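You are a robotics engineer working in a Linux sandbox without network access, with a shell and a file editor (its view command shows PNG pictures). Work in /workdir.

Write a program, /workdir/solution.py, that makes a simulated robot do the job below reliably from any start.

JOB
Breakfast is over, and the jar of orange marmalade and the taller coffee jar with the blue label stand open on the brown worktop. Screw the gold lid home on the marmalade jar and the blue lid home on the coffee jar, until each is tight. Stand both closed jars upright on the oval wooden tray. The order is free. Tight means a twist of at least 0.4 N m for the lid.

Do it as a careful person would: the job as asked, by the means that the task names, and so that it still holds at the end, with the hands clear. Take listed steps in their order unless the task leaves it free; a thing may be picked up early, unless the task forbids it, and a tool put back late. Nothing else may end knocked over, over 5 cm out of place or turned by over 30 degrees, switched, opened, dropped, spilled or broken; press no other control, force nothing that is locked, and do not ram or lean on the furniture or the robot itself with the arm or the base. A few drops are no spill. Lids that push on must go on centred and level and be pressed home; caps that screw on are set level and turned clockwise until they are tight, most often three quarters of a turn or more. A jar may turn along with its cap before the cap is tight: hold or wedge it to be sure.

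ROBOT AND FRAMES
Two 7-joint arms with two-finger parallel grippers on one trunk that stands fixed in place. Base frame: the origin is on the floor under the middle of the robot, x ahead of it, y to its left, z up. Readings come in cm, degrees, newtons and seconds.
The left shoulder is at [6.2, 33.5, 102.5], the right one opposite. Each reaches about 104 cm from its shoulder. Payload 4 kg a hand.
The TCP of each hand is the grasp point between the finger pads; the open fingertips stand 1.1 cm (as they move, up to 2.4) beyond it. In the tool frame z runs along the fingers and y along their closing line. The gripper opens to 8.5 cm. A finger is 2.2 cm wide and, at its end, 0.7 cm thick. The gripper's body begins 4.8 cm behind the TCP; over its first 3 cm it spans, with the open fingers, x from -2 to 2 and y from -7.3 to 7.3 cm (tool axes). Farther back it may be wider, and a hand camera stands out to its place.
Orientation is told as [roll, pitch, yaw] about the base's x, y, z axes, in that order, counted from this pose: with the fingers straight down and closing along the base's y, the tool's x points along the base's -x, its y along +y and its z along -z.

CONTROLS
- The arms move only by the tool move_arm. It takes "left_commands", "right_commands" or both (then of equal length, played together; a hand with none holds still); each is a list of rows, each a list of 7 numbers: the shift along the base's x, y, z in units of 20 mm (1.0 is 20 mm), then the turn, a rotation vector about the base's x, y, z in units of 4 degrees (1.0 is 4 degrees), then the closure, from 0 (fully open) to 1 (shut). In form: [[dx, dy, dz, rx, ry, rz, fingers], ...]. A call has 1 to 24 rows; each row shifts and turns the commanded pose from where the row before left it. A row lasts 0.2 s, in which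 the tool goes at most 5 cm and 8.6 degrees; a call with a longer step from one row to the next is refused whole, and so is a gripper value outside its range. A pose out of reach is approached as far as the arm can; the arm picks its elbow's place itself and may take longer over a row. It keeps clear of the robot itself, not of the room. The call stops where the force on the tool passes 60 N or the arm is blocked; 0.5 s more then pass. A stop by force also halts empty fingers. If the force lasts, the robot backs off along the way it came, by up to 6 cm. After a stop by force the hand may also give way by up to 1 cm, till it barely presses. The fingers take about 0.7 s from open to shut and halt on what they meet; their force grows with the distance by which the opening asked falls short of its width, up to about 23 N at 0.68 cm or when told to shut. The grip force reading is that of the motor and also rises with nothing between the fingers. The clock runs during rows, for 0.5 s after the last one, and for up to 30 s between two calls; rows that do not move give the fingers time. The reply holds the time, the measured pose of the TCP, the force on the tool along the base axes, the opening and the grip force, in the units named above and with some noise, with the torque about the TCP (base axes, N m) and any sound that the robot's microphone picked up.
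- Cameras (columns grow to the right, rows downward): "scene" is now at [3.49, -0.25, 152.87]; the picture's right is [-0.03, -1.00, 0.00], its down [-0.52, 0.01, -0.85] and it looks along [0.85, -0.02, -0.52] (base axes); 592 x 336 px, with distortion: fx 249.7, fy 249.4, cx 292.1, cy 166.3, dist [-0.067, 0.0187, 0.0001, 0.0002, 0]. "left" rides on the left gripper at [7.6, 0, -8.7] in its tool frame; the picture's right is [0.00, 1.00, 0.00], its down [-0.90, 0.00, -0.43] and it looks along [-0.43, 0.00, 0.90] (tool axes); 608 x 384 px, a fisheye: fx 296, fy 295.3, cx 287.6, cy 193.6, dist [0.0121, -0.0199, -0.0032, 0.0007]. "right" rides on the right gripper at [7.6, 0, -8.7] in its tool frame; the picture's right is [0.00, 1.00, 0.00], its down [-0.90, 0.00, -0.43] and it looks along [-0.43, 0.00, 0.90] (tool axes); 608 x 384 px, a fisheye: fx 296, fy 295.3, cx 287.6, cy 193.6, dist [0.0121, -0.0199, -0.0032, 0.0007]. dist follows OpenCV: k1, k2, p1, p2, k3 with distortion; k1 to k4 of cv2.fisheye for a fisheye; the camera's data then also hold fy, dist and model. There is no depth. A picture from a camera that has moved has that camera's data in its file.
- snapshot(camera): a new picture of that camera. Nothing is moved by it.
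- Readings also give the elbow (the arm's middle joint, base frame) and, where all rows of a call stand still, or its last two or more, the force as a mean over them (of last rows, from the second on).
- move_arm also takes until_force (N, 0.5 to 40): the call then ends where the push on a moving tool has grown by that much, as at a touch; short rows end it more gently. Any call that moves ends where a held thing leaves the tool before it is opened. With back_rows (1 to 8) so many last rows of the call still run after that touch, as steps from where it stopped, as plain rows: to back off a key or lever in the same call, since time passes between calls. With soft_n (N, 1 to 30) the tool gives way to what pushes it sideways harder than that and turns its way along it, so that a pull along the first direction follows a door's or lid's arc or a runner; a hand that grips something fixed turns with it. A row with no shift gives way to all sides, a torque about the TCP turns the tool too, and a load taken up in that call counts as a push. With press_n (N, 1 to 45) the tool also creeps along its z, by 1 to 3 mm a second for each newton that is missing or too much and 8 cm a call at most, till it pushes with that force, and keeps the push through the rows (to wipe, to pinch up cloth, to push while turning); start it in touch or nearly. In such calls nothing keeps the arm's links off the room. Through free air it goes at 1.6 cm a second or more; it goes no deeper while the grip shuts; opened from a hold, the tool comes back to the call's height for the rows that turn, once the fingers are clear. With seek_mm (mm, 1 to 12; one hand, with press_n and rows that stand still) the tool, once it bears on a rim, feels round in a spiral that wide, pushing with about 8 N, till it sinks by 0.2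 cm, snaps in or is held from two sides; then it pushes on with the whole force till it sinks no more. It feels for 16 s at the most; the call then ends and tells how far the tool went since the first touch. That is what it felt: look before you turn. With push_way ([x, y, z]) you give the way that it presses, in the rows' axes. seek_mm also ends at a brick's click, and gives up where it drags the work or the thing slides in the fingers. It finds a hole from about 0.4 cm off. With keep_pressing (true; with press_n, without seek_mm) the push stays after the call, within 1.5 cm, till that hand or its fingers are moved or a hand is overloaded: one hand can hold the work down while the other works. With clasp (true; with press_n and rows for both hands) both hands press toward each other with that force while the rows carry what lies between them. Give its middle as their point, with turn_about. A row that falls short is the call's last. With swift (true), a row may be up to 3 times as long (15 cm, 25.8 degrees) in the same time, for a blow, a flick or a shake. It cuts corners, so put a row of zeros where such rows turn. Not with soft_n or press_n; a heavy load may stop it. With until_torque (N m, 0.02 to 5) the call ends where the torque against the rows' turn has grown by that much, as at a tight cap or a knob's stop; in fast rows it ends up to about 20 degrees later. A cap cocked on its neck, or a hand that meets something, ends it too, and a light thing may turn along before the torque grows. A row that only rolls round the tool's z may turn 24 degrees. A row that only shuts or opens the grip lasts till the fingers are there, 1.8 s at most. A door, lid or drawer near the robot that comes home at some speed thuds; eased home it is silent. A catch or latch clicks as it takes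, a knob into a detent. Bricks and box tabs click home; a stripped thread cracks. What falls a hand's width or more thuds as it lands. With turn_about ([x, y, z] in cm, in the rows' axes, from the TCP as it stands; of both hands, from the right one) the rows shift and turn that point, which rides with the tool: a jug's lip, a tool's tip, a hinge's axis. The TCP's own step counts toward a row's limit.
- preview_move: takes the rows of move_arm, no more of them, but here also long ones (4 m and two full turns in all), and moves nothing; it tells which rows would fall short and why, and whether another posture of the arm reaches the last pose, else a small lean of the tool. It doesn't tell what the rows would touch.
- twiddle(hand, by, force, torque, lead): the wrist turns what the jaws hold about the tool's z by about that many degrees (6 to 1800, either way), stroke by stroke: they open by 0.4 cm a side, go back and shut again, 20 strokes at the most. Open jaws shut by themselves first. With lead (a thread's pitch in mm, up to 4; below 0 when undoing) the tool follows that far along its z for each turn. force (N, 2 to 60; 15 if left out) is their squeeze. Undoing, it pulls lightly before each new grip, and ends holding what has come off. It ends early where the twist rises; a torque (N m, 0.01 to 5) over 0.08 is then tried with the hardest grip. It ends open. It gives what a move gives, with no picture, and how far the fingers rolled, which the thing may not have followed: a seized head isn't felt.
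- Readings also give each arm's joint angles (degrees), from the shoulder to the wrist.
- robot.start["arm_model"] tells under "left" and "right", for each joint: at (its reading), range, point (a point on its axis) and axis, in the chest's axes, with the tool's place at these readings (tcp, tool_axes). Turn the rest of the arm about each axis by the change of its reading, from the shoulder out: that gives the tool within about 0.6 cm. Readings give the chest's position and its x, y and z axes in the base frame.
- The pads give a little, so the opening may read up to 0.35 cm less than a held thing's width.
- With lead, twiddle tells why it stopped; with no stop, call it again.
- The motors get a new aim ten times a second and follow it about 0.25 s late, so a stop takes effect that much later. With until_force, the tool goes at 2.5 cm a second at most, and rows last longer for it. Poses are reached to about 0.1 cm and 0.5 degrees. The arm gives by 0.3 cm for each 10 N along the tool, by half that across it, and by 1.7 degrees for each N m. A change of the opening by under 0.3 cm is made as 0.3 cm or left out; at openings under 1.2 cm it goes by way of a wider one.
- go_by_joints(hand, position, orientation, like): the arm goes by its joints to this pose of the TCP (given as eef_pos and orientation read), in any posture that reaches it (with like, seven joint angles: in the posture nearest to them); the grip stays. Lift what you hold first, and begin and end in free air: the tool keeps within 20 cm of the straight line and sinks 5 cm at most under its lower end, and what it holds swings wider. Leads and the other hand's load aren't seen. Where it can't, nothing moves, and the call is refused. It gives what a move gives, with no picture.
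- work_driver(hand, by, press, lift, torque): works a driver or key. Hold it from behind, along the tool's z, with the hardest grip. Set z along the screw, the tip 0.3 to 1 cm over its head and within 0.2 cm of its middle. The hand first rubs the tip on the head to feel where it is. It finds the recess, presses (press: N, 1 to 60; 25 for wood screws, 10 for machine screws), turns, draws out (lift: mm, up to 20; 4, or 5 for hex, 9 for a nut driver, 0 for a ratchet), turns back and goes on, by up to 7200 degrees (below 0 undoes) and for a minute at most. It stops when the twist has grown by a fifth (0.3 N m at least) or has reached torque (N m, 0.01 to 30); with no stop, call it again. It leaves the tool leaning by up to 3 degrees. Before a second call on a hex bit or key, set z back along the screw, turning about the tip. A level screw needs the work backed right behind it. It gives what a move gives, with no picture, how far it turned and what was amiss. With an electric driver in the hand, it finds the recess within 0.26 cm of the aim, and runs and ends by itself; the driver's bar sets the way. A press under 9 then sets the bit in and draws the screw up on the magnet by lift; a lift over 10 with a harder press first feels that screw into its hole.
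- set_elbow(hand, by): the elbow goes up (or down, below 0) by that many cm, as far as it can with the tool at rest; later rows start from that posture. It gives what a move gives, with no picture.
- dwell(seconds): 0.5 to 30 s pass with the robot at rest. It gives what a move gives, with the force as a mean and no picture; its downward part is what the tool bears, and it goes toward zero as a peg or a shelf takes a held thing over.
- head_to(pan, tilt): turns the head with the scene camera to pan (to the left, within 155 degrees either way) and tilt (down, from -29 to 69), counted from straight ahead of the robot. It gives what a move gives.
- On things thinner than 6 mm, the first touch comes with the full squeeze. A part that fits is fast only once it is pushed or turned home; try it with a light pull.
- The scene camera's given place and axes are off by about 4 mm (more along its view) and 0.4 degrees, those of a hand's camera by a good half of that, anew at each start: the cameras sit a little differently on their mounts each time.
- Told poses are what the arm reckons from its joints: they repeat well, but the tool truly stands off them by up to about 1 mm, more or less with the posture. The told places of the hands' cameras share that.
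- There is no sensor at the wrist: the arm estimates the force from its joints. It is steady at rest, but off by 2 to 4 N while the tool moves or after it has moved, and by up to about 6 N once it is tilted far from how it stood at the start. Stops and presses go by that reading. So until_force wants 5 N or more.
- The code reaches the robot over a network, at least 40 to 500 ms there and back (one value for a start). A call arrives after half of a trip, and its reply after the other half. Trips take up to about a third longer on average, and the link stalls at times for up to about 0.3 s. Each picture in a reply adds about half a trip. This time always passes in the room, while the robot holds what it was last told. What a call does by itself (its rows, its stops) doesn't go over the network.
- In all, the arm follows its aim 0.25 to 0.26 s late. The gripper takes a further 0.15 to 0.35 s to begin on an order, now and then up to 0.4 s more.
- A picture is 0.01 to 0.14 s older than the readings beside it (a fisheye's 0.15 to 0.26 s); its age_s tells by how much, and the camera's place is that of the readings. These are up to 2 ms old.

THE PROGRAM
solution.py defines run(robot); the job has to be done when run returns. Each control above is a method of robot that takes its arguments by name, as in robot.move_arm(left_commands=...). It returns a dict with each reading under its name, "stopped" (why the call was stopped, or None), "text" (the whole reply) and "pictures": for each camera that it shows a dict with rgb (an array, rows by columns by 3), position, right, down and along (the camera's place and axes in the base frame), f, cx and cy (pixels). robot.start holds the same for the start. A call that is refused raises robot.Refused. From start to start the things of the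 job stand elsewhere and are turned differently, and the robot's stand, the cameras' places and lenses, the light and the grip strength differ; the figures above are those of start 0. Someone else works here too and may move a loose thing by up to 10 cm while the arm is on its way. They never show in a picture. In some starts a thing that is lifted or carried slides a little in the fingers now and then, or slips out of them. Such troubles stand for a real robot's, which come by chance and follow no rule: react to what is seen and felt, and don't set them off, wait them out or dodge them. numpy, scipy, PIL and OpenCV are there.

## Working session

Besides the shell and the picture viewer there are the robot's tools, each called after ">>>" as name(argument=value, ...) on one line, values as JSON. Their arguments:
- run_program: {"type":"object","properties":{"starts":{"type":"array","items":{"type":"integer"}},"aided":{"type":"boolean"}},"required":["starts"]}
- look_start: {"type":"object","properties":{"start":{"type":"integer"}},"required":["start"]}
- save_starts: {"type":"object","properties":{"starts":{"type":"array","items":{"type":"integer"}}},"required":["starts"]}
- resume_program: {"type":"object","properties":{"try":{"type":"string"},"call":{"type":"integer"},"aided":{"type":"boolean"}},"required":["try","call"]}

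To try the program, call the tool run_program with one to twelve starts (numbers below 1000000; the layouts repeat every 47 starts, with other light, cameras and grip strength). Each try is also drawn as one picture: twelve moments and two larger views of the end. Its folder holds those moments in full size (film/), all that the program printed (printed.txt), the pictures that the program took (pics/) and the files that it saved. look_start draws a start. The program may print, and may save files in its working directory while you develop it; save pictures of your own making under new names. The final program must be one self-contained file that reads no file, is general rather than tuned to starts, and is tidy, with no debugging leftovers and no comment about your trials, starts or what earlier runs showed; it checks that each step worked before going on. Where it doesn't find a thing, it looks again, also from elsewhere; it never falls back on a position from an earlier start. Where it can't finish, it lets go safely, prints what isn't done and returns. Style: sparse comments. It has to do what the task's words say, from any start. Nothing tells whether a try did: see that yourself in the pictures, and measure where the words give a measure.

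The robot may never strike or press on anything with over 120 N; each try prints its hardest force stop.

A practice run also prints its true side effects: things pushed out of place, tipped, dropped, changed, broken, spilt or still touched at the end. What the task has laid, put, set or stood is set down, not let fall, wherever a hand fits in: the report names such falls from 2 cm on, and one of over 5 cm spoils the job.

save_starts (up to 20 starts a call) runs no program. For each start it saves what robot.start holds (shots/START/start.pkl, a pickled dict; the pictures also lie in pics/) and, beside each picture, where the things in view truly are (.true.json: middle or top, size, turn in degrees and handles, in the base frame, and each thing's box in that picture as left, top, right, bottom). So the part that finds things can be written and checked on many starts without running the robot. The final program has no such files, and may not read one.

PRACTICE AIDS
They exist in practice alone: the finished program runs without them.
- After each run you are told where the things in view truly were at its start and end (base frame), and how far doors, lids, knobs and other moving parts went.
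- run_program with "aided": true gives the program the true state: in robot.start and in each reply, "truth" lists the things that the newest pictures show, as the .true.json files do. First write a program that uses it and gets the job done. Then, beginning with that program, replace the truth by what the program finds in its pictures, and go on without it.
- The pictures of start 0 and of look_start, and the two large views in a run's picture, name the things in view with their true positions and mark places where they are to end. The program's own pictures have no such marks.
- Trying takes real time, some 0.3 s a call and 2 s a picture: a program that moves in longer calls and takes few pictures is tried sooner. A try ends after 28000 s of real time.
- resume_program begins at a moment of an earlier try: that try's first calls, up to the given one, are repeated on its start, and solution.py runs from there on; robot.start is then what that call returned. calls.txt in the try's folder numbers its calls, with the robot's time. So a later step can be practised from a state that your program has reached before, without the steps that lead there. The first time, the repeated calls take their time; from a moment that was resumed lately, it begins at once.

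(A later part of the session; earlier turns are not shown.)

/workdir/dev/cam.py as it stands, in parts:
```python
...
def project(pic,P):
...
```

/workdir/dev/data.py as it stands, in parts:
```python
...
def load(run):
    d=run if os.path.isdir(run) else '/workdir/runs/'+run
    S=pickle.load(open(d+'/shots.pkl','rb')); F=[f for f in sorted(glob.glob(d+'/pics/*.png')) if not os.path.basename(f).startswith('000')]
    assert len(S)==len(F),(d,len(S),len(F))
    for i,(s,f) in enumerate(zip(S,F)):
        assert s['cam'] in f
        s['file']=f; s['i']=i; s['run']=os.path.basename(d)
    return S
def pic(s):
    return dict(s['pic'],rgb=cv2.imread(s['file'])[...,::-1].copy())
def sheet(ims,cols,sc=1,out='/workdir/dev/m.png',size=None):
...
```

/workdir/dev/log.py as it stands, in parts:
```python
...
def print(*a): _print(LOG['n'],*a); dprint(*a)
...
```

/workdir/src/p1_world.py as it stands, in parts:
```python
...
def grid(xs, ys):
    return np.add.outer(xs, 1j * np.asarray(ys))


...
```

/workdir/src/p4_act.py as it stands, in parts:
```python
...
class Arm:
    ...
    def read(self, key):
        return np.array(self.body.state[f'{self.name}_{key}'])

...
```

```bash
cd /workdir; python - <<'E'
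import sys; sys.path.insert(0,'dev')
from data import *
S=load('026_start24')
for s in S: print(s['n'],s['cam'],s['tag'],s['closed'],np.round(s['pic']['position'],1),sorted(s['truth']))
print(S[0]['pic'])
print(S[0]['truth'])
sheet([(pic(s)['rgb'],f"{s['n']} {s['cam']} {s['tag']}") for s in S[:12]],3,1)
E
```

```text
4 scene survey [False, False] [  3.   -0.4 151.5] ['blue lid', 'coffee jar', 'gold lid', 'marmalade jar', 'salt', 'tray']
5 left survey [False, False] [ 58.8  25.3 119.4] ['blue lid', 'coffee jar', 'gold lid', 'marmalade jar', 'salt', 'tray']
6 right survey [False, False] [ 57.9 -21.6 135.5] ['blue lid', 'coffee jar', 'gold lid', 'marmalade jar', 'salt', 'tray']
8 left survey [False, False] [ 54.4  11.1 119.6] ['blue lid', 'coffee jar', 'gold lid', 'marmalade jar', 'tray']
11 right survey [False, False] [ 67.8 -21.5 132.5] ['blue lid', 'coffee jar', 'gold lid', 'marmalade jar', 'salt', 'tray']
14 left watch<approach<carry [False, False] [ 59.6  -8.8 116.8] ['blue lid', 'coffee jar', 'gold lid', 'marmalade jar', 'tray']
15 scene watch<approach<carry [False, False] [  3.   -0.5 151.5] ['blue lid', 'coffee jar', 'gold lid', 'marmalade jar', 'tray']
17 left aim<approach<carry [False, False] [ 59.4  -8.8 102.9] ['blue lid', 'coffee jar', 'gold lid', 'marmalade jar', 'tray']
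22 left carried<carry [False, False] [ 75.5  -7.8 101.6] ['blue lid', 'coffee jar', 'gold lid', 'marmalade jar', 'tray']
30 scene survey [False, False] [  3.   -0.4 151.5] ['blue lid', 'coffee jar', 'gold lid', 'marmalade jar', 'salt', 'tray']
31 left survey [False, False] [ 58.7  25.3 119.4] ['blue lid', 'coffee jar', 'gold lid', 'marmalade jar', 'salt', 'tray']
32 right survey [False, False] [ 57.8 -21.6 135.5] ['blue lid', 'coffee jar', 'gold lid', 'marmalade jar', 'salt', 'tray']
35 right watch<approach<carry [False, False] [ 68.2 -28.5 117.3] ['blue lid', 'coffee jar', 'gold lid', 'marmalade jar', 'salt', 'tray']
36 scene watch<approach<carry [False, False] [  3.   -0.4 151.5] ['blue lid', 'coffee jar', 'gold lid', 'marmalade jar', 'salt', 'tray']
38 right aim<approach<carry [False, False] [ 68.2 -28.5 103.8] ['blue lid', 'coffee jar', 'gold lid', 'marmalade jar', 'salt', 'tray']
43 right carried<carry [False, False] [ 71.6 -23.9 101.5] ['blue lid', 'coffee jar', 'gold lid', 'marmalade jar', 'salt', 'tray']
51 scene survey [False, False] [  3.   -0.4 151.5] ['blue lid', 'coffee jar', 'gold lid', 'marmalade jar', 'salt', 'tray']
52 left survey [False, False] [ 58.7  25.3 119.4] ['blue lid', 'coffee jar', 'gold lid', 'marmalade jar', 'salt', 'tray']
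53 right survey [False, False] [ 57.8 -21.6 135.5] ['blue lid', 'coffee jar', 'gold lid', 'marmalade jar', 'salt', 'tray']
55 left watch<approach<carry [False, False] [ 61.3 -21.2 117.3] ['blue lid', 'coffee jar', 'gold lid', 'marmalade jar', 'tray']
56 scene watch<approach<carry [False, False] [  3.   -0.4 151.5] ['blue lid', 'coffee jar', 'gold lid', 'marmalade jar', 'tray']
58 left aim<approach<carry [False, False] [ 61.3 -21.2 103.8] ['blue lid', 'coffee jar', 'gold lid', 'marmalade jar', 'tray']
63 left carried<carry [False, False] [ 68.4  -4.3 103.5] ['blue lid', 'coffee jar', 'gold lid', 'marmalade jar', 'tray']
71 scene survey [False, False] [  3.   -0.4 151.5] ['blue lid', 'coffee jar', 'gold lid', 'marmalade jar', 'salt', 'tray']
72 left survey [False, False] [ 58.7  25.3 119.4] ['blue lid', 'coffee jar', 'gold lid', 'marmalade jar', 'salt', 'tray']
73 right survey [False, False] [ 57.8 -21.6 135.5] ['blue lid', 'coffee jar', 'gold lid', 'marmalade jar', 'salt', 'tray']
75 left watch<approach<carry [False, False] [ 59.4   0.9 117.3] ['blue lid', 'coffee jar', 'gold lid', 'marmalade jar', 'tray']
76 scene watch<approach<carry [False, False] [  3.   -0.4 151.5] ['blue lid', 'coffee jar', 'gold lid', 'marmalade jar', 'tray']
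78 left aim<approach<carry [False, False] [ 59.4   1.  103.7] ['blue lid', 'coffee jar', 'gold lid', 'marmalade jar', 'tray']
84 left carried<carry<close [False, False] [ 58.5 -29.8 101.5] ['blue lid', 'coffee jar', 'gold lid', 'marmalade jar', 'tray']
91 right centre<pinpoint<close [False, False] [ 64.  -31.6 116.3] ['blue lid', 'coffee jar', 'gold lid', 'marmalade jar', 'tray']
93 right centre<pinpoint<close [False, False] [ 64.4 -31.8 116.3] ['blue lid', 'coffee jar', 'gold lid', 'marmalade jar', 'tray']
95 right centre<pinpoint<close [False, False] [ 63.  -11.  116.5] ['blue lid', 'coffee jar', 'gold lid', 'marmalade jar', 'tray']
97 right centre<pinpoint<close [False, False] [ 62.9 -10.8 116.2] ['blue lid', 'coffee jar', 'gold lid', 'marmalade jar', 'tray']
99 right watch<approach<close [False, False] [ 67.6  -5.  116.2] ['blue lid', 'coffee jar', 'gold lid', 'marmalade jar', 'tray']
100 scene watch<approach<close [False, False] [  3.   -0.4 151.5] ['blue lid', 'coffee jar', 'gold lid', 'marmalade jar', 'tray']
102 right aim<approach<close [False, False] [ 67.6  -5.1 101.9] ['blue lid', 'coffee jar', 'gold lid', 'marmalade jar', 'tray']
106 right held<close [False, False] [67.6 -5.  95.9] ['blue lid', 'coffee jar', 'gold lid', 'marmalade jar', 'tray']
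109 right held<close [False, False] [ 57.4 -28.4 107. ] ['blue lid', 'coffee jar', 'gold lid', 'marmalade jar', 'tray']
127 scene survey [True, False] [  3.   -0.4 151.5] ['blue lid', 'coffee jar', 'gold lid', 'marmalade jar', 'tray']
128 left survey [True, False] [ 58.8  25.3 119.4] ['blue lid', 'coffee jar', 'gold lid', 'marmalade jar', 'salt', 'tray']
129 right survey [True, False] [ 57.9 -21.6 135.6] ['blue lid', 'coffee jar', 'gold lid', 'marmalade jar', 'salt', 'tray']
131 left watch<approach<carry [True, False] [ 48.2 -27.2 117.2] ['blue lid', 'coffee jar', 'gold lid', 'marmalade jar', 'tray']
132 scene watch<approach<carry [True, False] [  3.   -0.4 151.5] ['blue lid', 'coffee jar', 'gold lid', 'marmalade jar', 'tray']
134 left aim<approach<carry [True, False] [ 48.4 -27.2 103.7] ['blue lid', 'coffee jar', 'gold lid', 'marmalade jar', 'tray']
140 left carried<carry [True, False] [ 70.9  13.4 103.9] ['blue lid', 'coffee jar', 'gold lid', 'marmalade jar', 'salt', 'tray']
147 scene survey [True, False] [  3.   -0.4 151.5] ['blue lid', 'coffee jar', 'gold lid', 'marmalade jar', 'salt', 'tray']
148 left survey [True, False] [ 58.7  25.3 119.4] ['blue lid', 'coffee jar', 'gold lid', 'marmalade jar', 'salt', 'tray']
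149 right survey [True, False] [ 57.9 -21.6 135.6] ['blue lid', 'coffee jar', 'gold lid', 'marmalade jar', 'salt', 'tray']
151 left watch<approach<carry [True, False] [ 66.3  -2.5 116.8] ['blue lid', 'coffee jar', 'gold lid', 'marmalade jar', 'tray']
152 scene watch<approach<carry [True, False] [  3.   -0.4 151.5] ['blue lid', 'coffee jar', 'gold lid', 'marmalade jar', 'tray']
154 left aim<approach<carry [True, False] [ 66.2  -2.5 102.9] ['blue lid', 'coffee jar', 'gold lid', 'marmalade jar', 'tray']
159 left carried<carry<close [True, False] [ 59.1  -7.6 101.7] ['blue lid', 'coffee jar', 'gold lid', 'marmalade jar', 'tray']
166 right centre<pinpoint<close [True, False] [ 64.7 -11.7 116.2] ['blue lid', 'coffee jar', 'gold lid', 'marmalade jar', 'tray']
168 right centre<pinpoint<close [True, False] [ 64.3 -11.9 116.2] ['blue lid', 'coffee jar', 'marmalade jar', 'tray']
170 right centre<pinpoint<close [True, False] [ 61.7 -23.9 116.3] ['blue lid', 'coffee jar', 'marmalade jar', 'tray']
172 right centre<pinpoint<close [True, False] [ 62.1 -24.  116.3] ['blue lid', 'coffee jar', 'gold lid', 'marmalade jar', 'tray']
174 right watch<approach<close [True, False] [ 65.2 -30.8 116.2] ['blue lid', 'coffee jar', 'marmalade jar', 'tray']
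175 scene watch<approach<close [True, False] [  3.   -0.4 151.5] ['blue lid', 'coffee jar', 'gold lid', 'marmalade jar', 'tray']
177 right aim<approach<close [True, False] [ 65.2 -30.8 102.2] ['blue lid', 'coffee jar', 'gold lid', 'marmalade jar', 'tray']
181 right held<close [True, False] [ 65.2 -30.7  96.2] ['blue lid', 'coffee jar', 'gold lid', 'marmalade jar', 'tray']
184 right held<close [True, False] [ 56.9 -11.  113.4] ['blue lid', 'coffee jar', 'gold lid', 'marmalade jar', 'tray']
206 scene survey [True, True] [  3.   -0.4 151.5] ['blue lid', 'coffee jar', 'gold lid', 'marmalade jar', 'tray']
207 left survey [True, True] [ 58.8  25.3 119.3] ['blue lid', 'coffee jar', 'gold lid', 'marmalade jar', 'salt', 'tray']
208 right survey [True, True] [ 57.8 -21.6 135.5] ['blue lid', 'coffee jar', 'gold lid', 'marmalade jar', 'salt', 'tray']
210 left watch<approach<carry [True, True] [ 50.4  -1.2 116.7] ['blue lid', 'coffee jar', 'gold lid', 'marmalade jar', 'tray']
211 scene watch<approach<carry [True, True] [  3.   -0.4 151.5] ['blue lid', 'coffee jar', 'gold lid', 'marmalade jar', 'tray']
213 left aim<approach<carry [True, True] [ 50.5  -1.  102.9] ['blue lid', 'coffee jar', 'gold lid', 'marmalade jar', 'tray']
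219 left carried<carry [True, True] [ 57.7   9.3 104.1] ['blue lid', 'coffee jar', 'gold lid', 'marmalade jar', 'tray']
227 scene survey [True, True] [  3.   -0.4 151.5] ['blue lid', 'coffee jar', 'gold lid', 'marmalade jar', 'salt', 'tray']
228 left survey [True, True] [ 58.7  25.2 119.3] ['blue lid', 'coffee jar', 'gold lid', 'marmalade jar', 'salt', 'tray']
229 right survey [True, True] [ 57.8 -21.6 135.5] ['blue lid', 'coffee jar', 'gold lid', 'marmalade jar', 'salt', 'tray']
{'position': array([  2.99,  -0.45, 151.54]), 'right': array([-0.0526, -0.9986,  0.    ]), 'down': array([-0.641 ,  0.0338, -0.7668]), 'along': array([ 0.7658, -0.0403, -0.6419]), 'f': 240.5, 'cx': 292.1, 'cy': 166.3, 'fy': 240.2, 'dist': array([-0.067 ,  0.0187,  0.0001,  0.0002,  0.    ]), 'model': 'radial', 'age_s': 0.102}
{'marmalade jar': {'name': 'orange marmalade jar', 'centre': [84.7, -27.3, 89.9], 'size': [7.2, 7.2, 10.3], 'yaw': 99.0, 'tilt': 0, 'foot_top_z': [84.8, 95.1]}, 'tray': {'name': 'oval wooden tray', 'centre': [70.5, 10.0, 85.6], 'size': [24.4, 33.6, 1.7], 'yaw': -77.0, 'tilt': 0, 'foot_top_z': [84.8, 86.5]}, 'coffee jar': {'name': 'coffee jar', 'centre': [71.2, -21.9, 92.9], 'size': [8.0, 8.0, 16.3], 'yaw': -89.0, 'tilt': 0, 'foot_top_z': [84.8, 101.1]}, 'salt': {'name': 'salt shaker', 'centre': [74.0, 52.0, 89.2], 'size': [4.2, 4.2, 8.8], 'yaw': -90.0, 'tilt': 0, 'foot_top_z': [84.8, 93.6]}, 'blue lid': {'name': 'lid', 'centre': [62.0, -24.0, 86.1], 'size': [6.6, 6.5, 2.6], 'yaw': -90.0, 'tilt': 0, 'foot_top_z': [84.8, 87.4]}, 'gold lid': {'name': 'lid', 'centre': [63.0, -11.0, 85.5], 'size': [6.1, 6.1, 1.4], 'yaw': -90.0, 'tilt': 0, 'foot_top_z': [84.8, 86.2]}}
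```

View /workdir/dev/m.png

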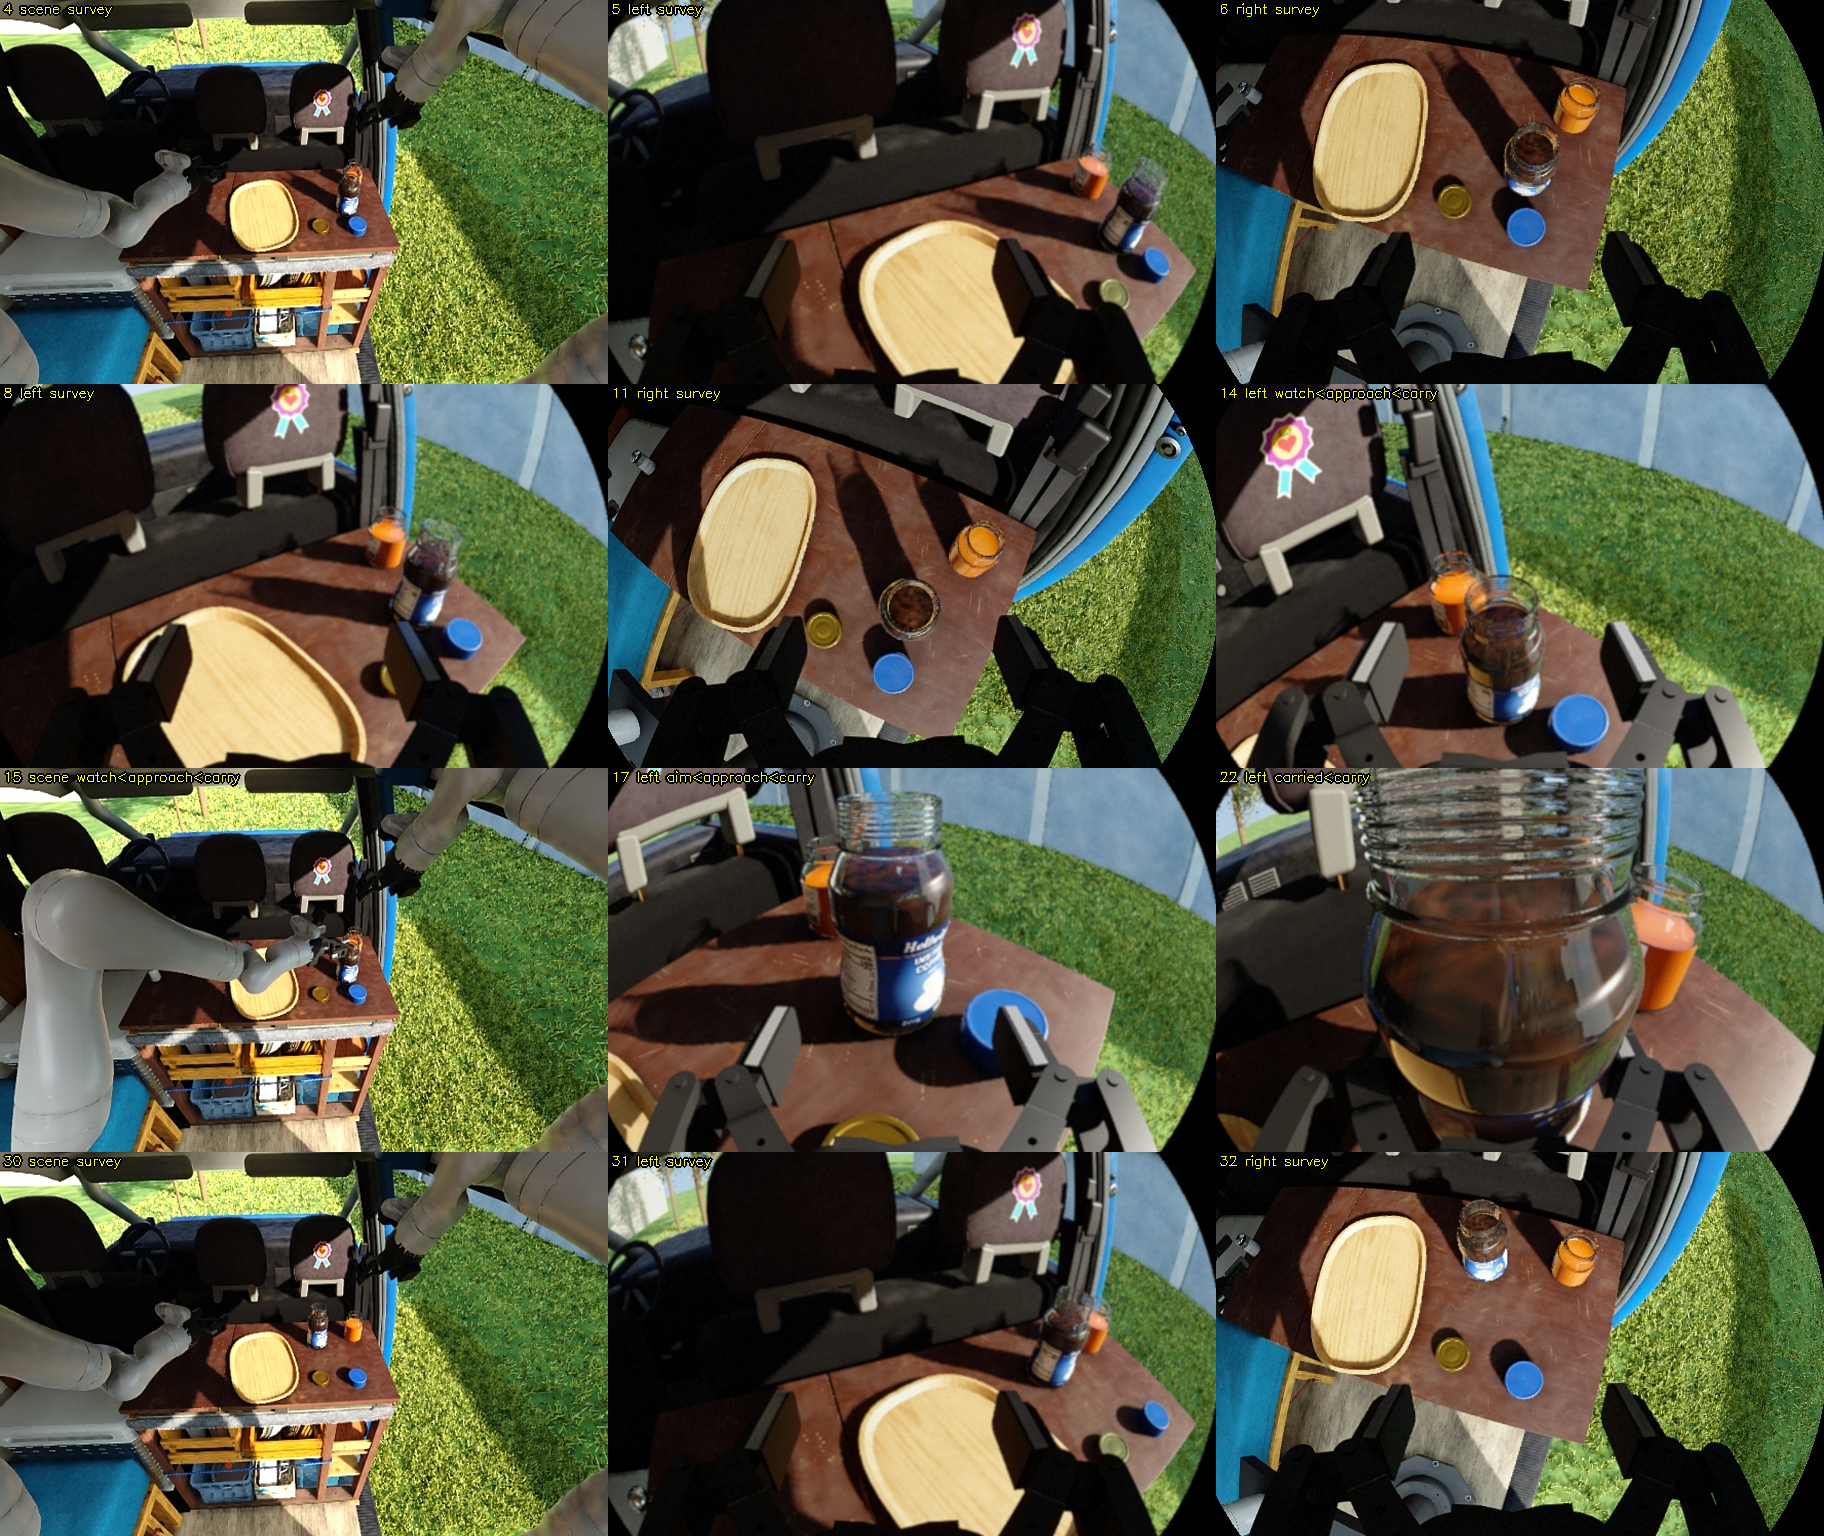

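```bash
cd /workdir; python - <<'E'
import sys,glob; sys.path.insert(0,'dev')
from data import *
R=sorted(glob.glob('runs/024_*')+glob.glob('runs/025_*')+glob.glob('runs/026_*'))
print(len(R),[r[5:] for r in R])
ims=[]
for r in R:
    S=load(r); s=[s for s in S if s['cam']=='right'][0]
    ims.append((pic(s)['rgb'][:330,:470],r[5:]))
sheet(ims,5,.8,size=(470,330))
E
```

```text
30 ['024_start10', '024_start13', '024_start14', '024_start2', '024_start5', '024_start6', '025_start0', '025_start11', '025_start12', '025_start15', '025_start16', '025_start17', '025_start18', '025_start19', '025_start20', '025_start4', '025_start7', '025_start9', '026_start18', '026_start21', '026_start22', '026_start23', '026_start24', '026_start25', '026_start26', '026_start27', '026_start29', '026_start31', '026_start33', '026_start34']
```

View /workdir/dev/m.png

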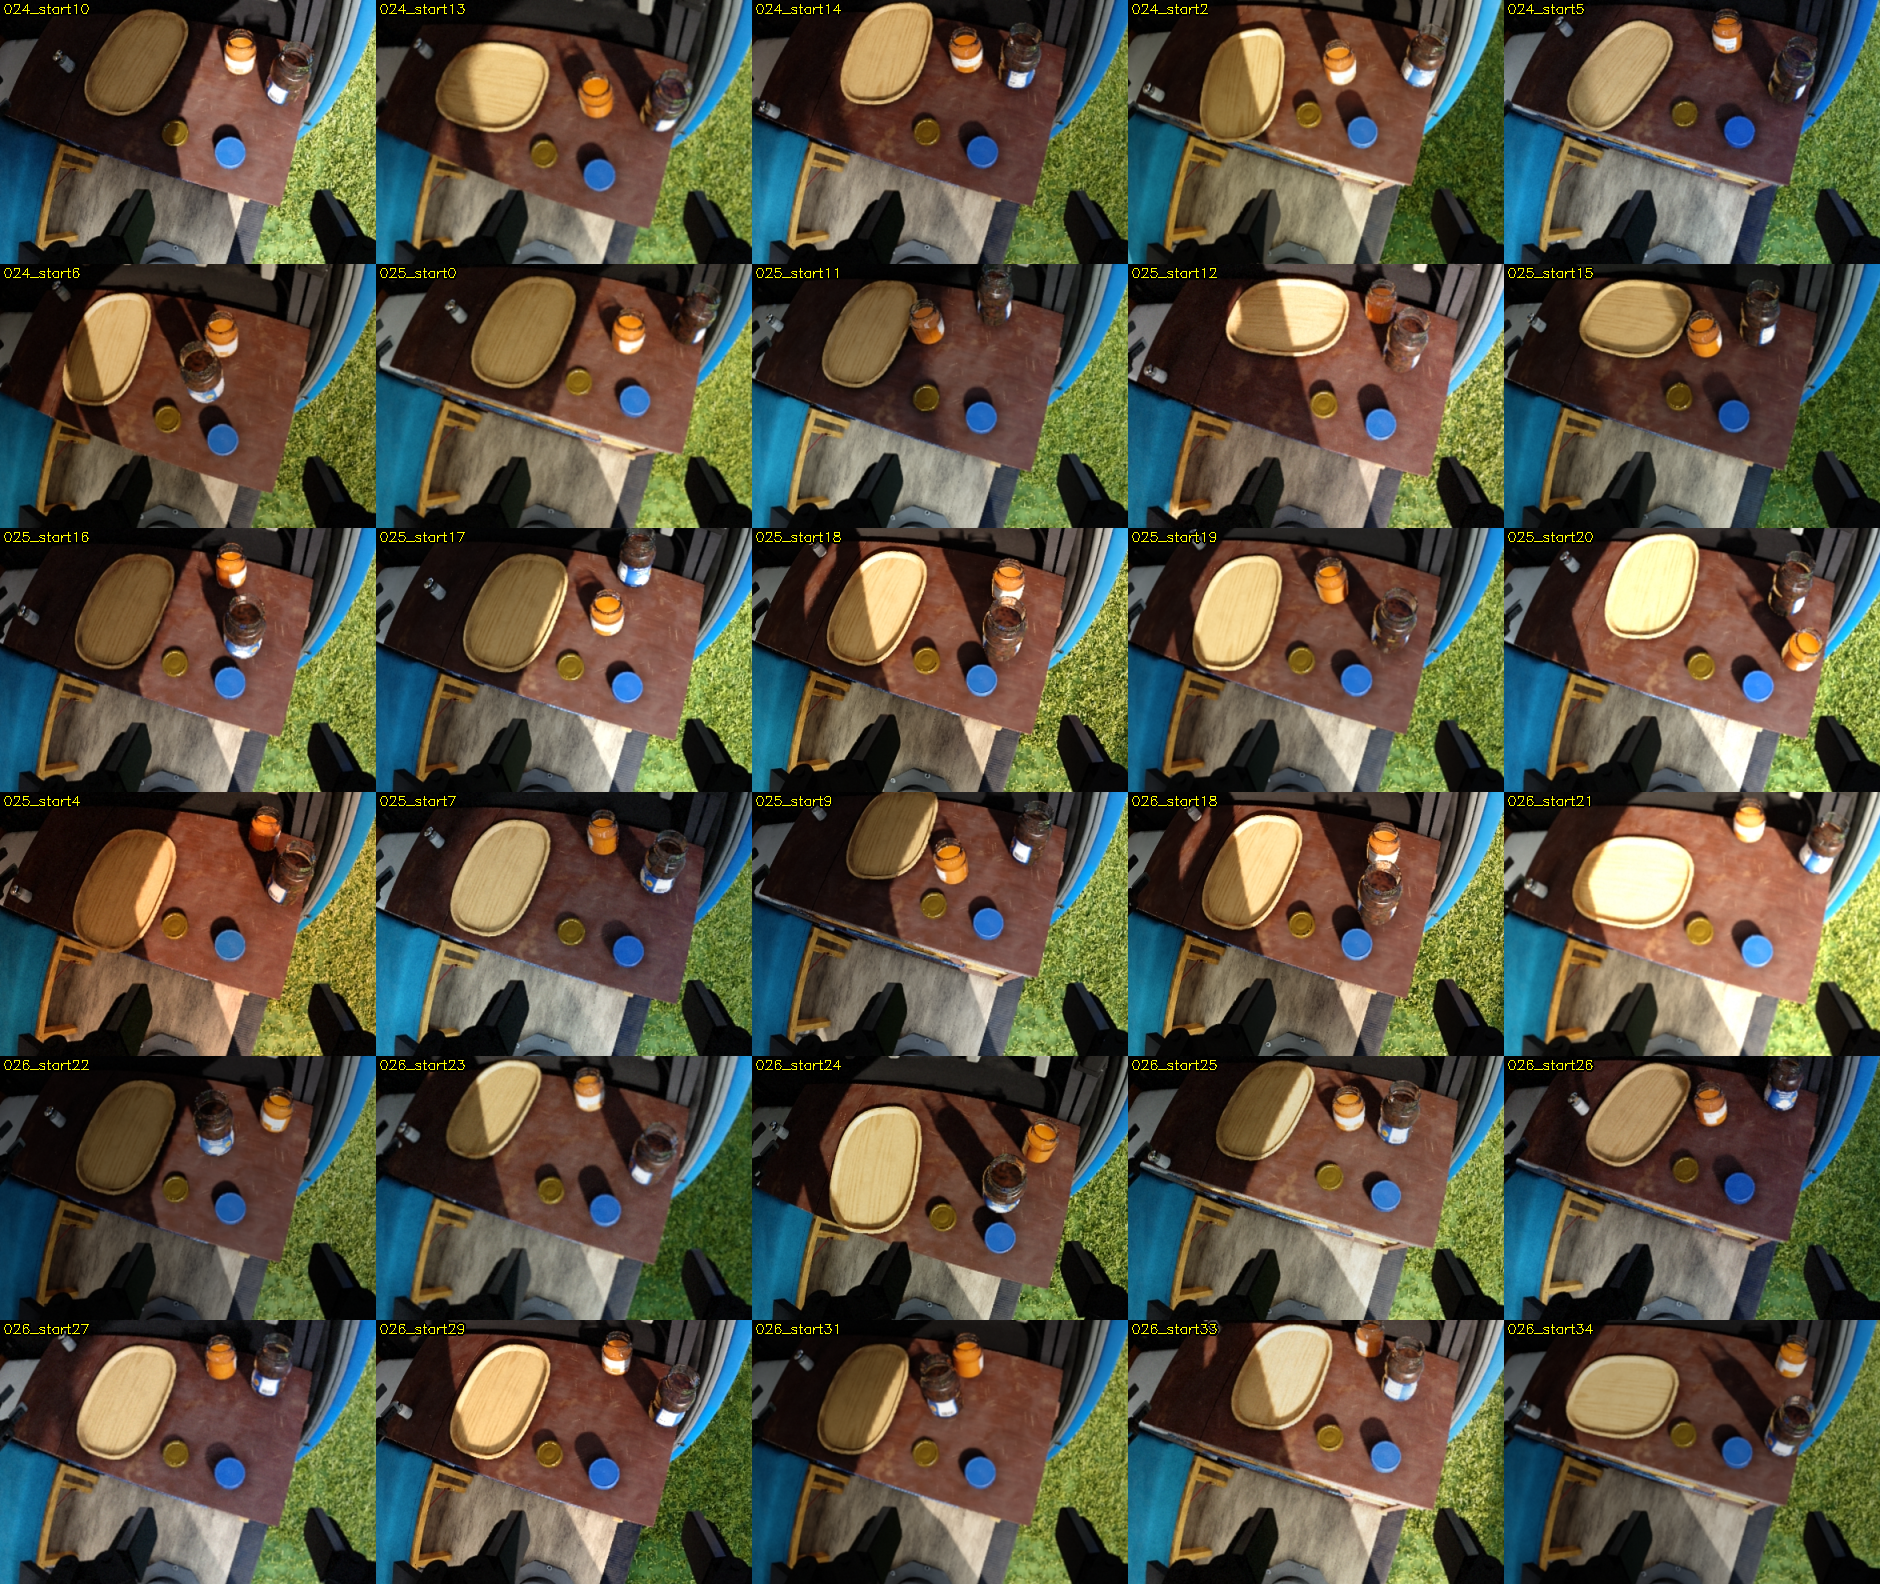

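```bash
cd /workdir; cat > dev/col.py <<'E'
import sys,glob; sys.path.insert(0,'dev')
from data import *; from cam import *
import matplotlib; matplotlib.use('Agg'); import matplotlib.pyplot as plt
R=sorted(glob.glob('runs/024_*')+glob.glob('runs/025_*')+glob.glob('runs/026_*'))
rng=np.random.default_rng(0); D={k:[] for k in('top','tray','gold lid','blue lid','marmalade jar','coffee jar')}
for r in R:
    S=load(r)
    for s in S[:5]:
        p=pic(s); k=s['known']; im=cv2.GaussianBlur(p['rgb'].astype(np.float32),(0,0),.8)
        if 'blue lid' not in k: continue
        def samp(P):
            uv=project(p,P); ok=(uv[:,0]>0)&(uv[:,0]<im.shape[1]-1)&(uv[:,1]>0)&(uv[:,1]<(230 if s['cam']!='scene' else 330))
            return im[uv[ok,1].round().astype(int),uv[ok,0].round().astype(int)]
        b=k['blue lid']['centre']
        P=np.c_[rng.uniform(b[0]-7,b[0]+30,200),rng.uniform(b[1]-11,b[1]+20,200),np.full(200,84.8)]
        top=samp(P); ref=np.median(np.log(top+4),0)
        for n in D:
            if n=='top': c=top[:40]
            elif n not in k: continue
            else:
                t=k[n]; a=rng.uniform(0,6.28,40); q=np.sqrt(rng.uniform(0,1,40))*(9 if n=='tray' else 2.4)
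                z=np.full(40,t['foot_top_z'][1]-(1 if n=='tray' else 0)) if 'jar' not in n else 84.8+rng.uniform(2,7 if 'marm' in n else 11,40)
                c=samp(np.c_[t['centre'][0]+q*np.cos(a),t['centre'][1]+q*np.sin(a),z])
            D[n].append(np.c_[np.log(c+4),np.log(c+4)-ref])
fig,ax=plt.subplots(2,2,figsize=(16,14))
for (n,v),col in zip(D.items(),('brown','tan','g','b','orange','k')):
    v=np.vstack(v)
    for j,o in enumerate((0,3)):
        ax[0,j].scatter(v[:,o]-v[:,o+1],v[:,o+1]-v[:,o+2],s=1.5,c=col); ax[1,j].scatter(v[:,o+1]-v[:,o+2],v[:,o],s=1.5,c=col)
for a in ax.ravel(): a.grid()
plt.tight_layout(); plt.savefig('dev/m.png',dpi=100)
E
python dev/col.py
```

```text
Traceback (most recent call last):
  File "/workdir/dev/col.py", line 3, in <module>
    import matplotlib; matplotlib.use('Agg'); import matplotlib.pyplot as plt
    ^^^^^^^^^^^^^^^^^
ModuleNotFoundError: No module named 'matplotlib'
```

View /workdir/dev/m.png

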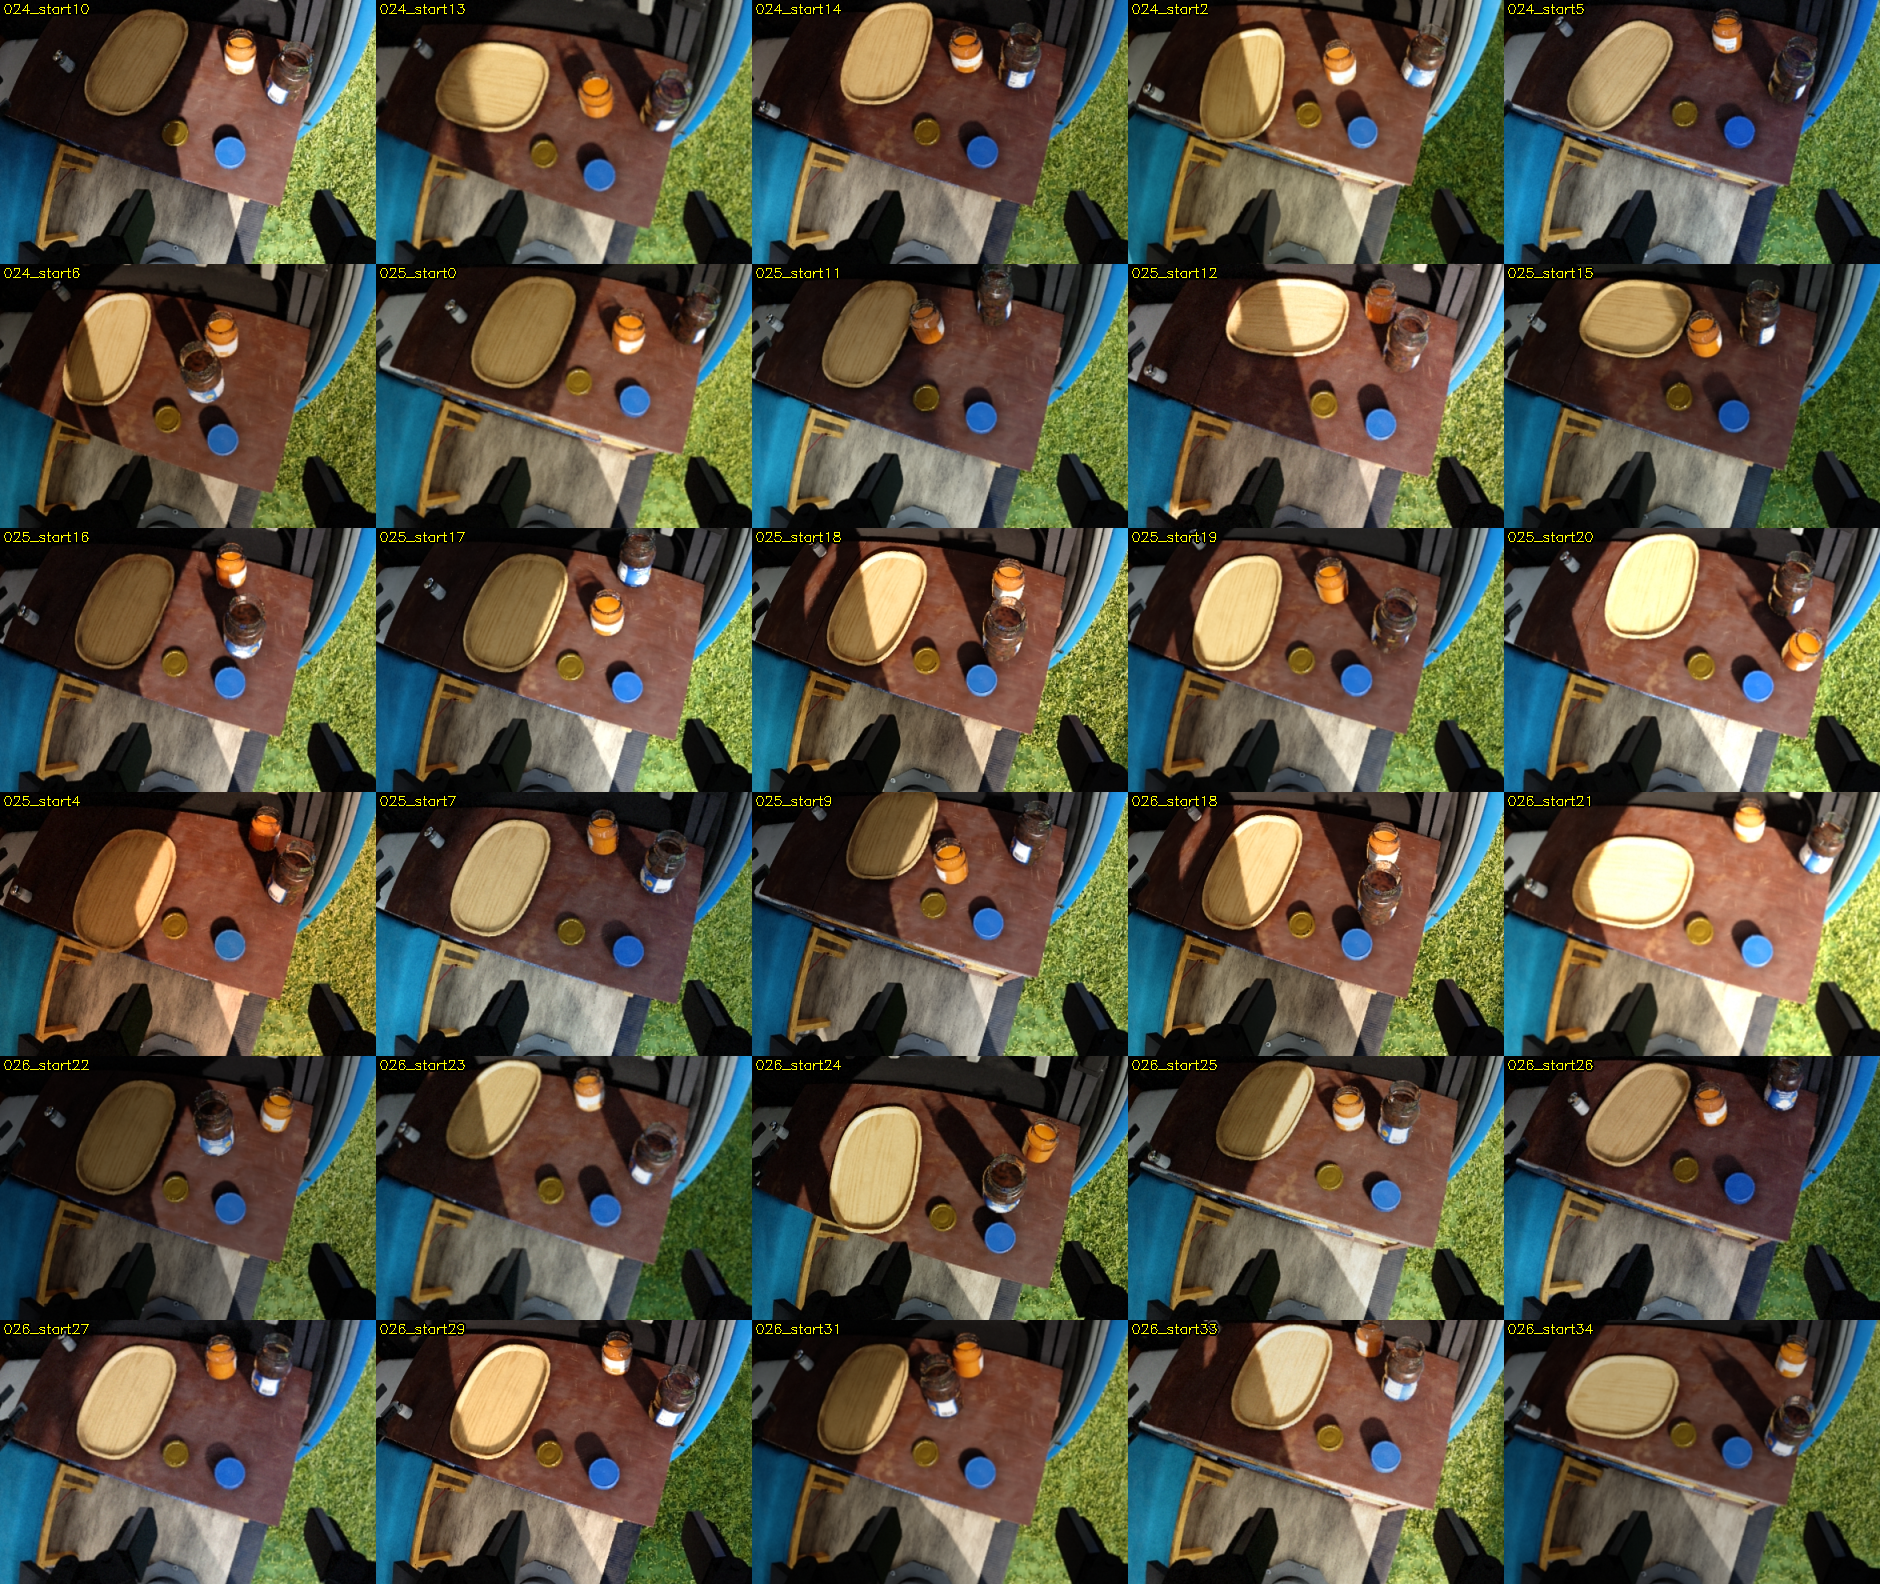

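```bash
cd /workdir; python - <<'E'
s=open('dev/col.py').read()
s=s.replace("import matplotlib; matplotlib.use('Agg'); import matplotlib.pyplot as plt\n","")
s=s[:s.index('fig,ax')]+'''
out=[]
for o in (0,3):
    im=np.full((700,700,3),255,np.uint8); X=lambda x:((x+1.5)*200).astype(int); Y=lambda y:(699-(y+1.2)*200).astype(int)
    for g in np.arange(-1.5,2.5,.5):
        cv2.line(im,(int(X(g)),0),(int(X(g)),699),(0,0,0) if g==0 else (200,200,200)); cv2.line(im,(0,int(Y(g))),(699,int(Y(g))),(0,0,0) if g==0 else (200,200,200))
    for (n,v),col in reversed(list(zip(D.items(),((0,0,200),(200,0,200),(0,160,0),(255,0,0),(0,160,255),(0,0,0))))):
        v=np.vstack(v); im[Y(v[:,o+1]-v[:,o+2]).clip(0,699),X(v[:,o]-v[:,o+1]).clip(0,699)]=col
        print(o,n,np.percentile(v[:,o]-v[:,o+1],[5,25,50,75,95]).round(2),np.percentile(v[:,o+1]-v[:,o+2],[5,25,50,75,95]).round(2),np.percentile(v[:,o],[5,25,50,75,95]).round(2))
    out.append(im)
cv2.imwrite('dev/m.png',np.hstack(out))
'''
open('dev/col.py','w').write(s)
E
python dev/col.py
```

```text
Traceback (most recent call last):
  File "/workdir/dev/col.py", line 6, in <module>
    S=load(r)
  File "/workdir/dev/cam.py", line 28, in load
    def load(n): return pickle.load(open(n,'rb'))['pic']
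                                    ~~~~^^^^^^^^
IsADirectoryError: [Errno 21] Is a directory: 'runs/024_start10'
```

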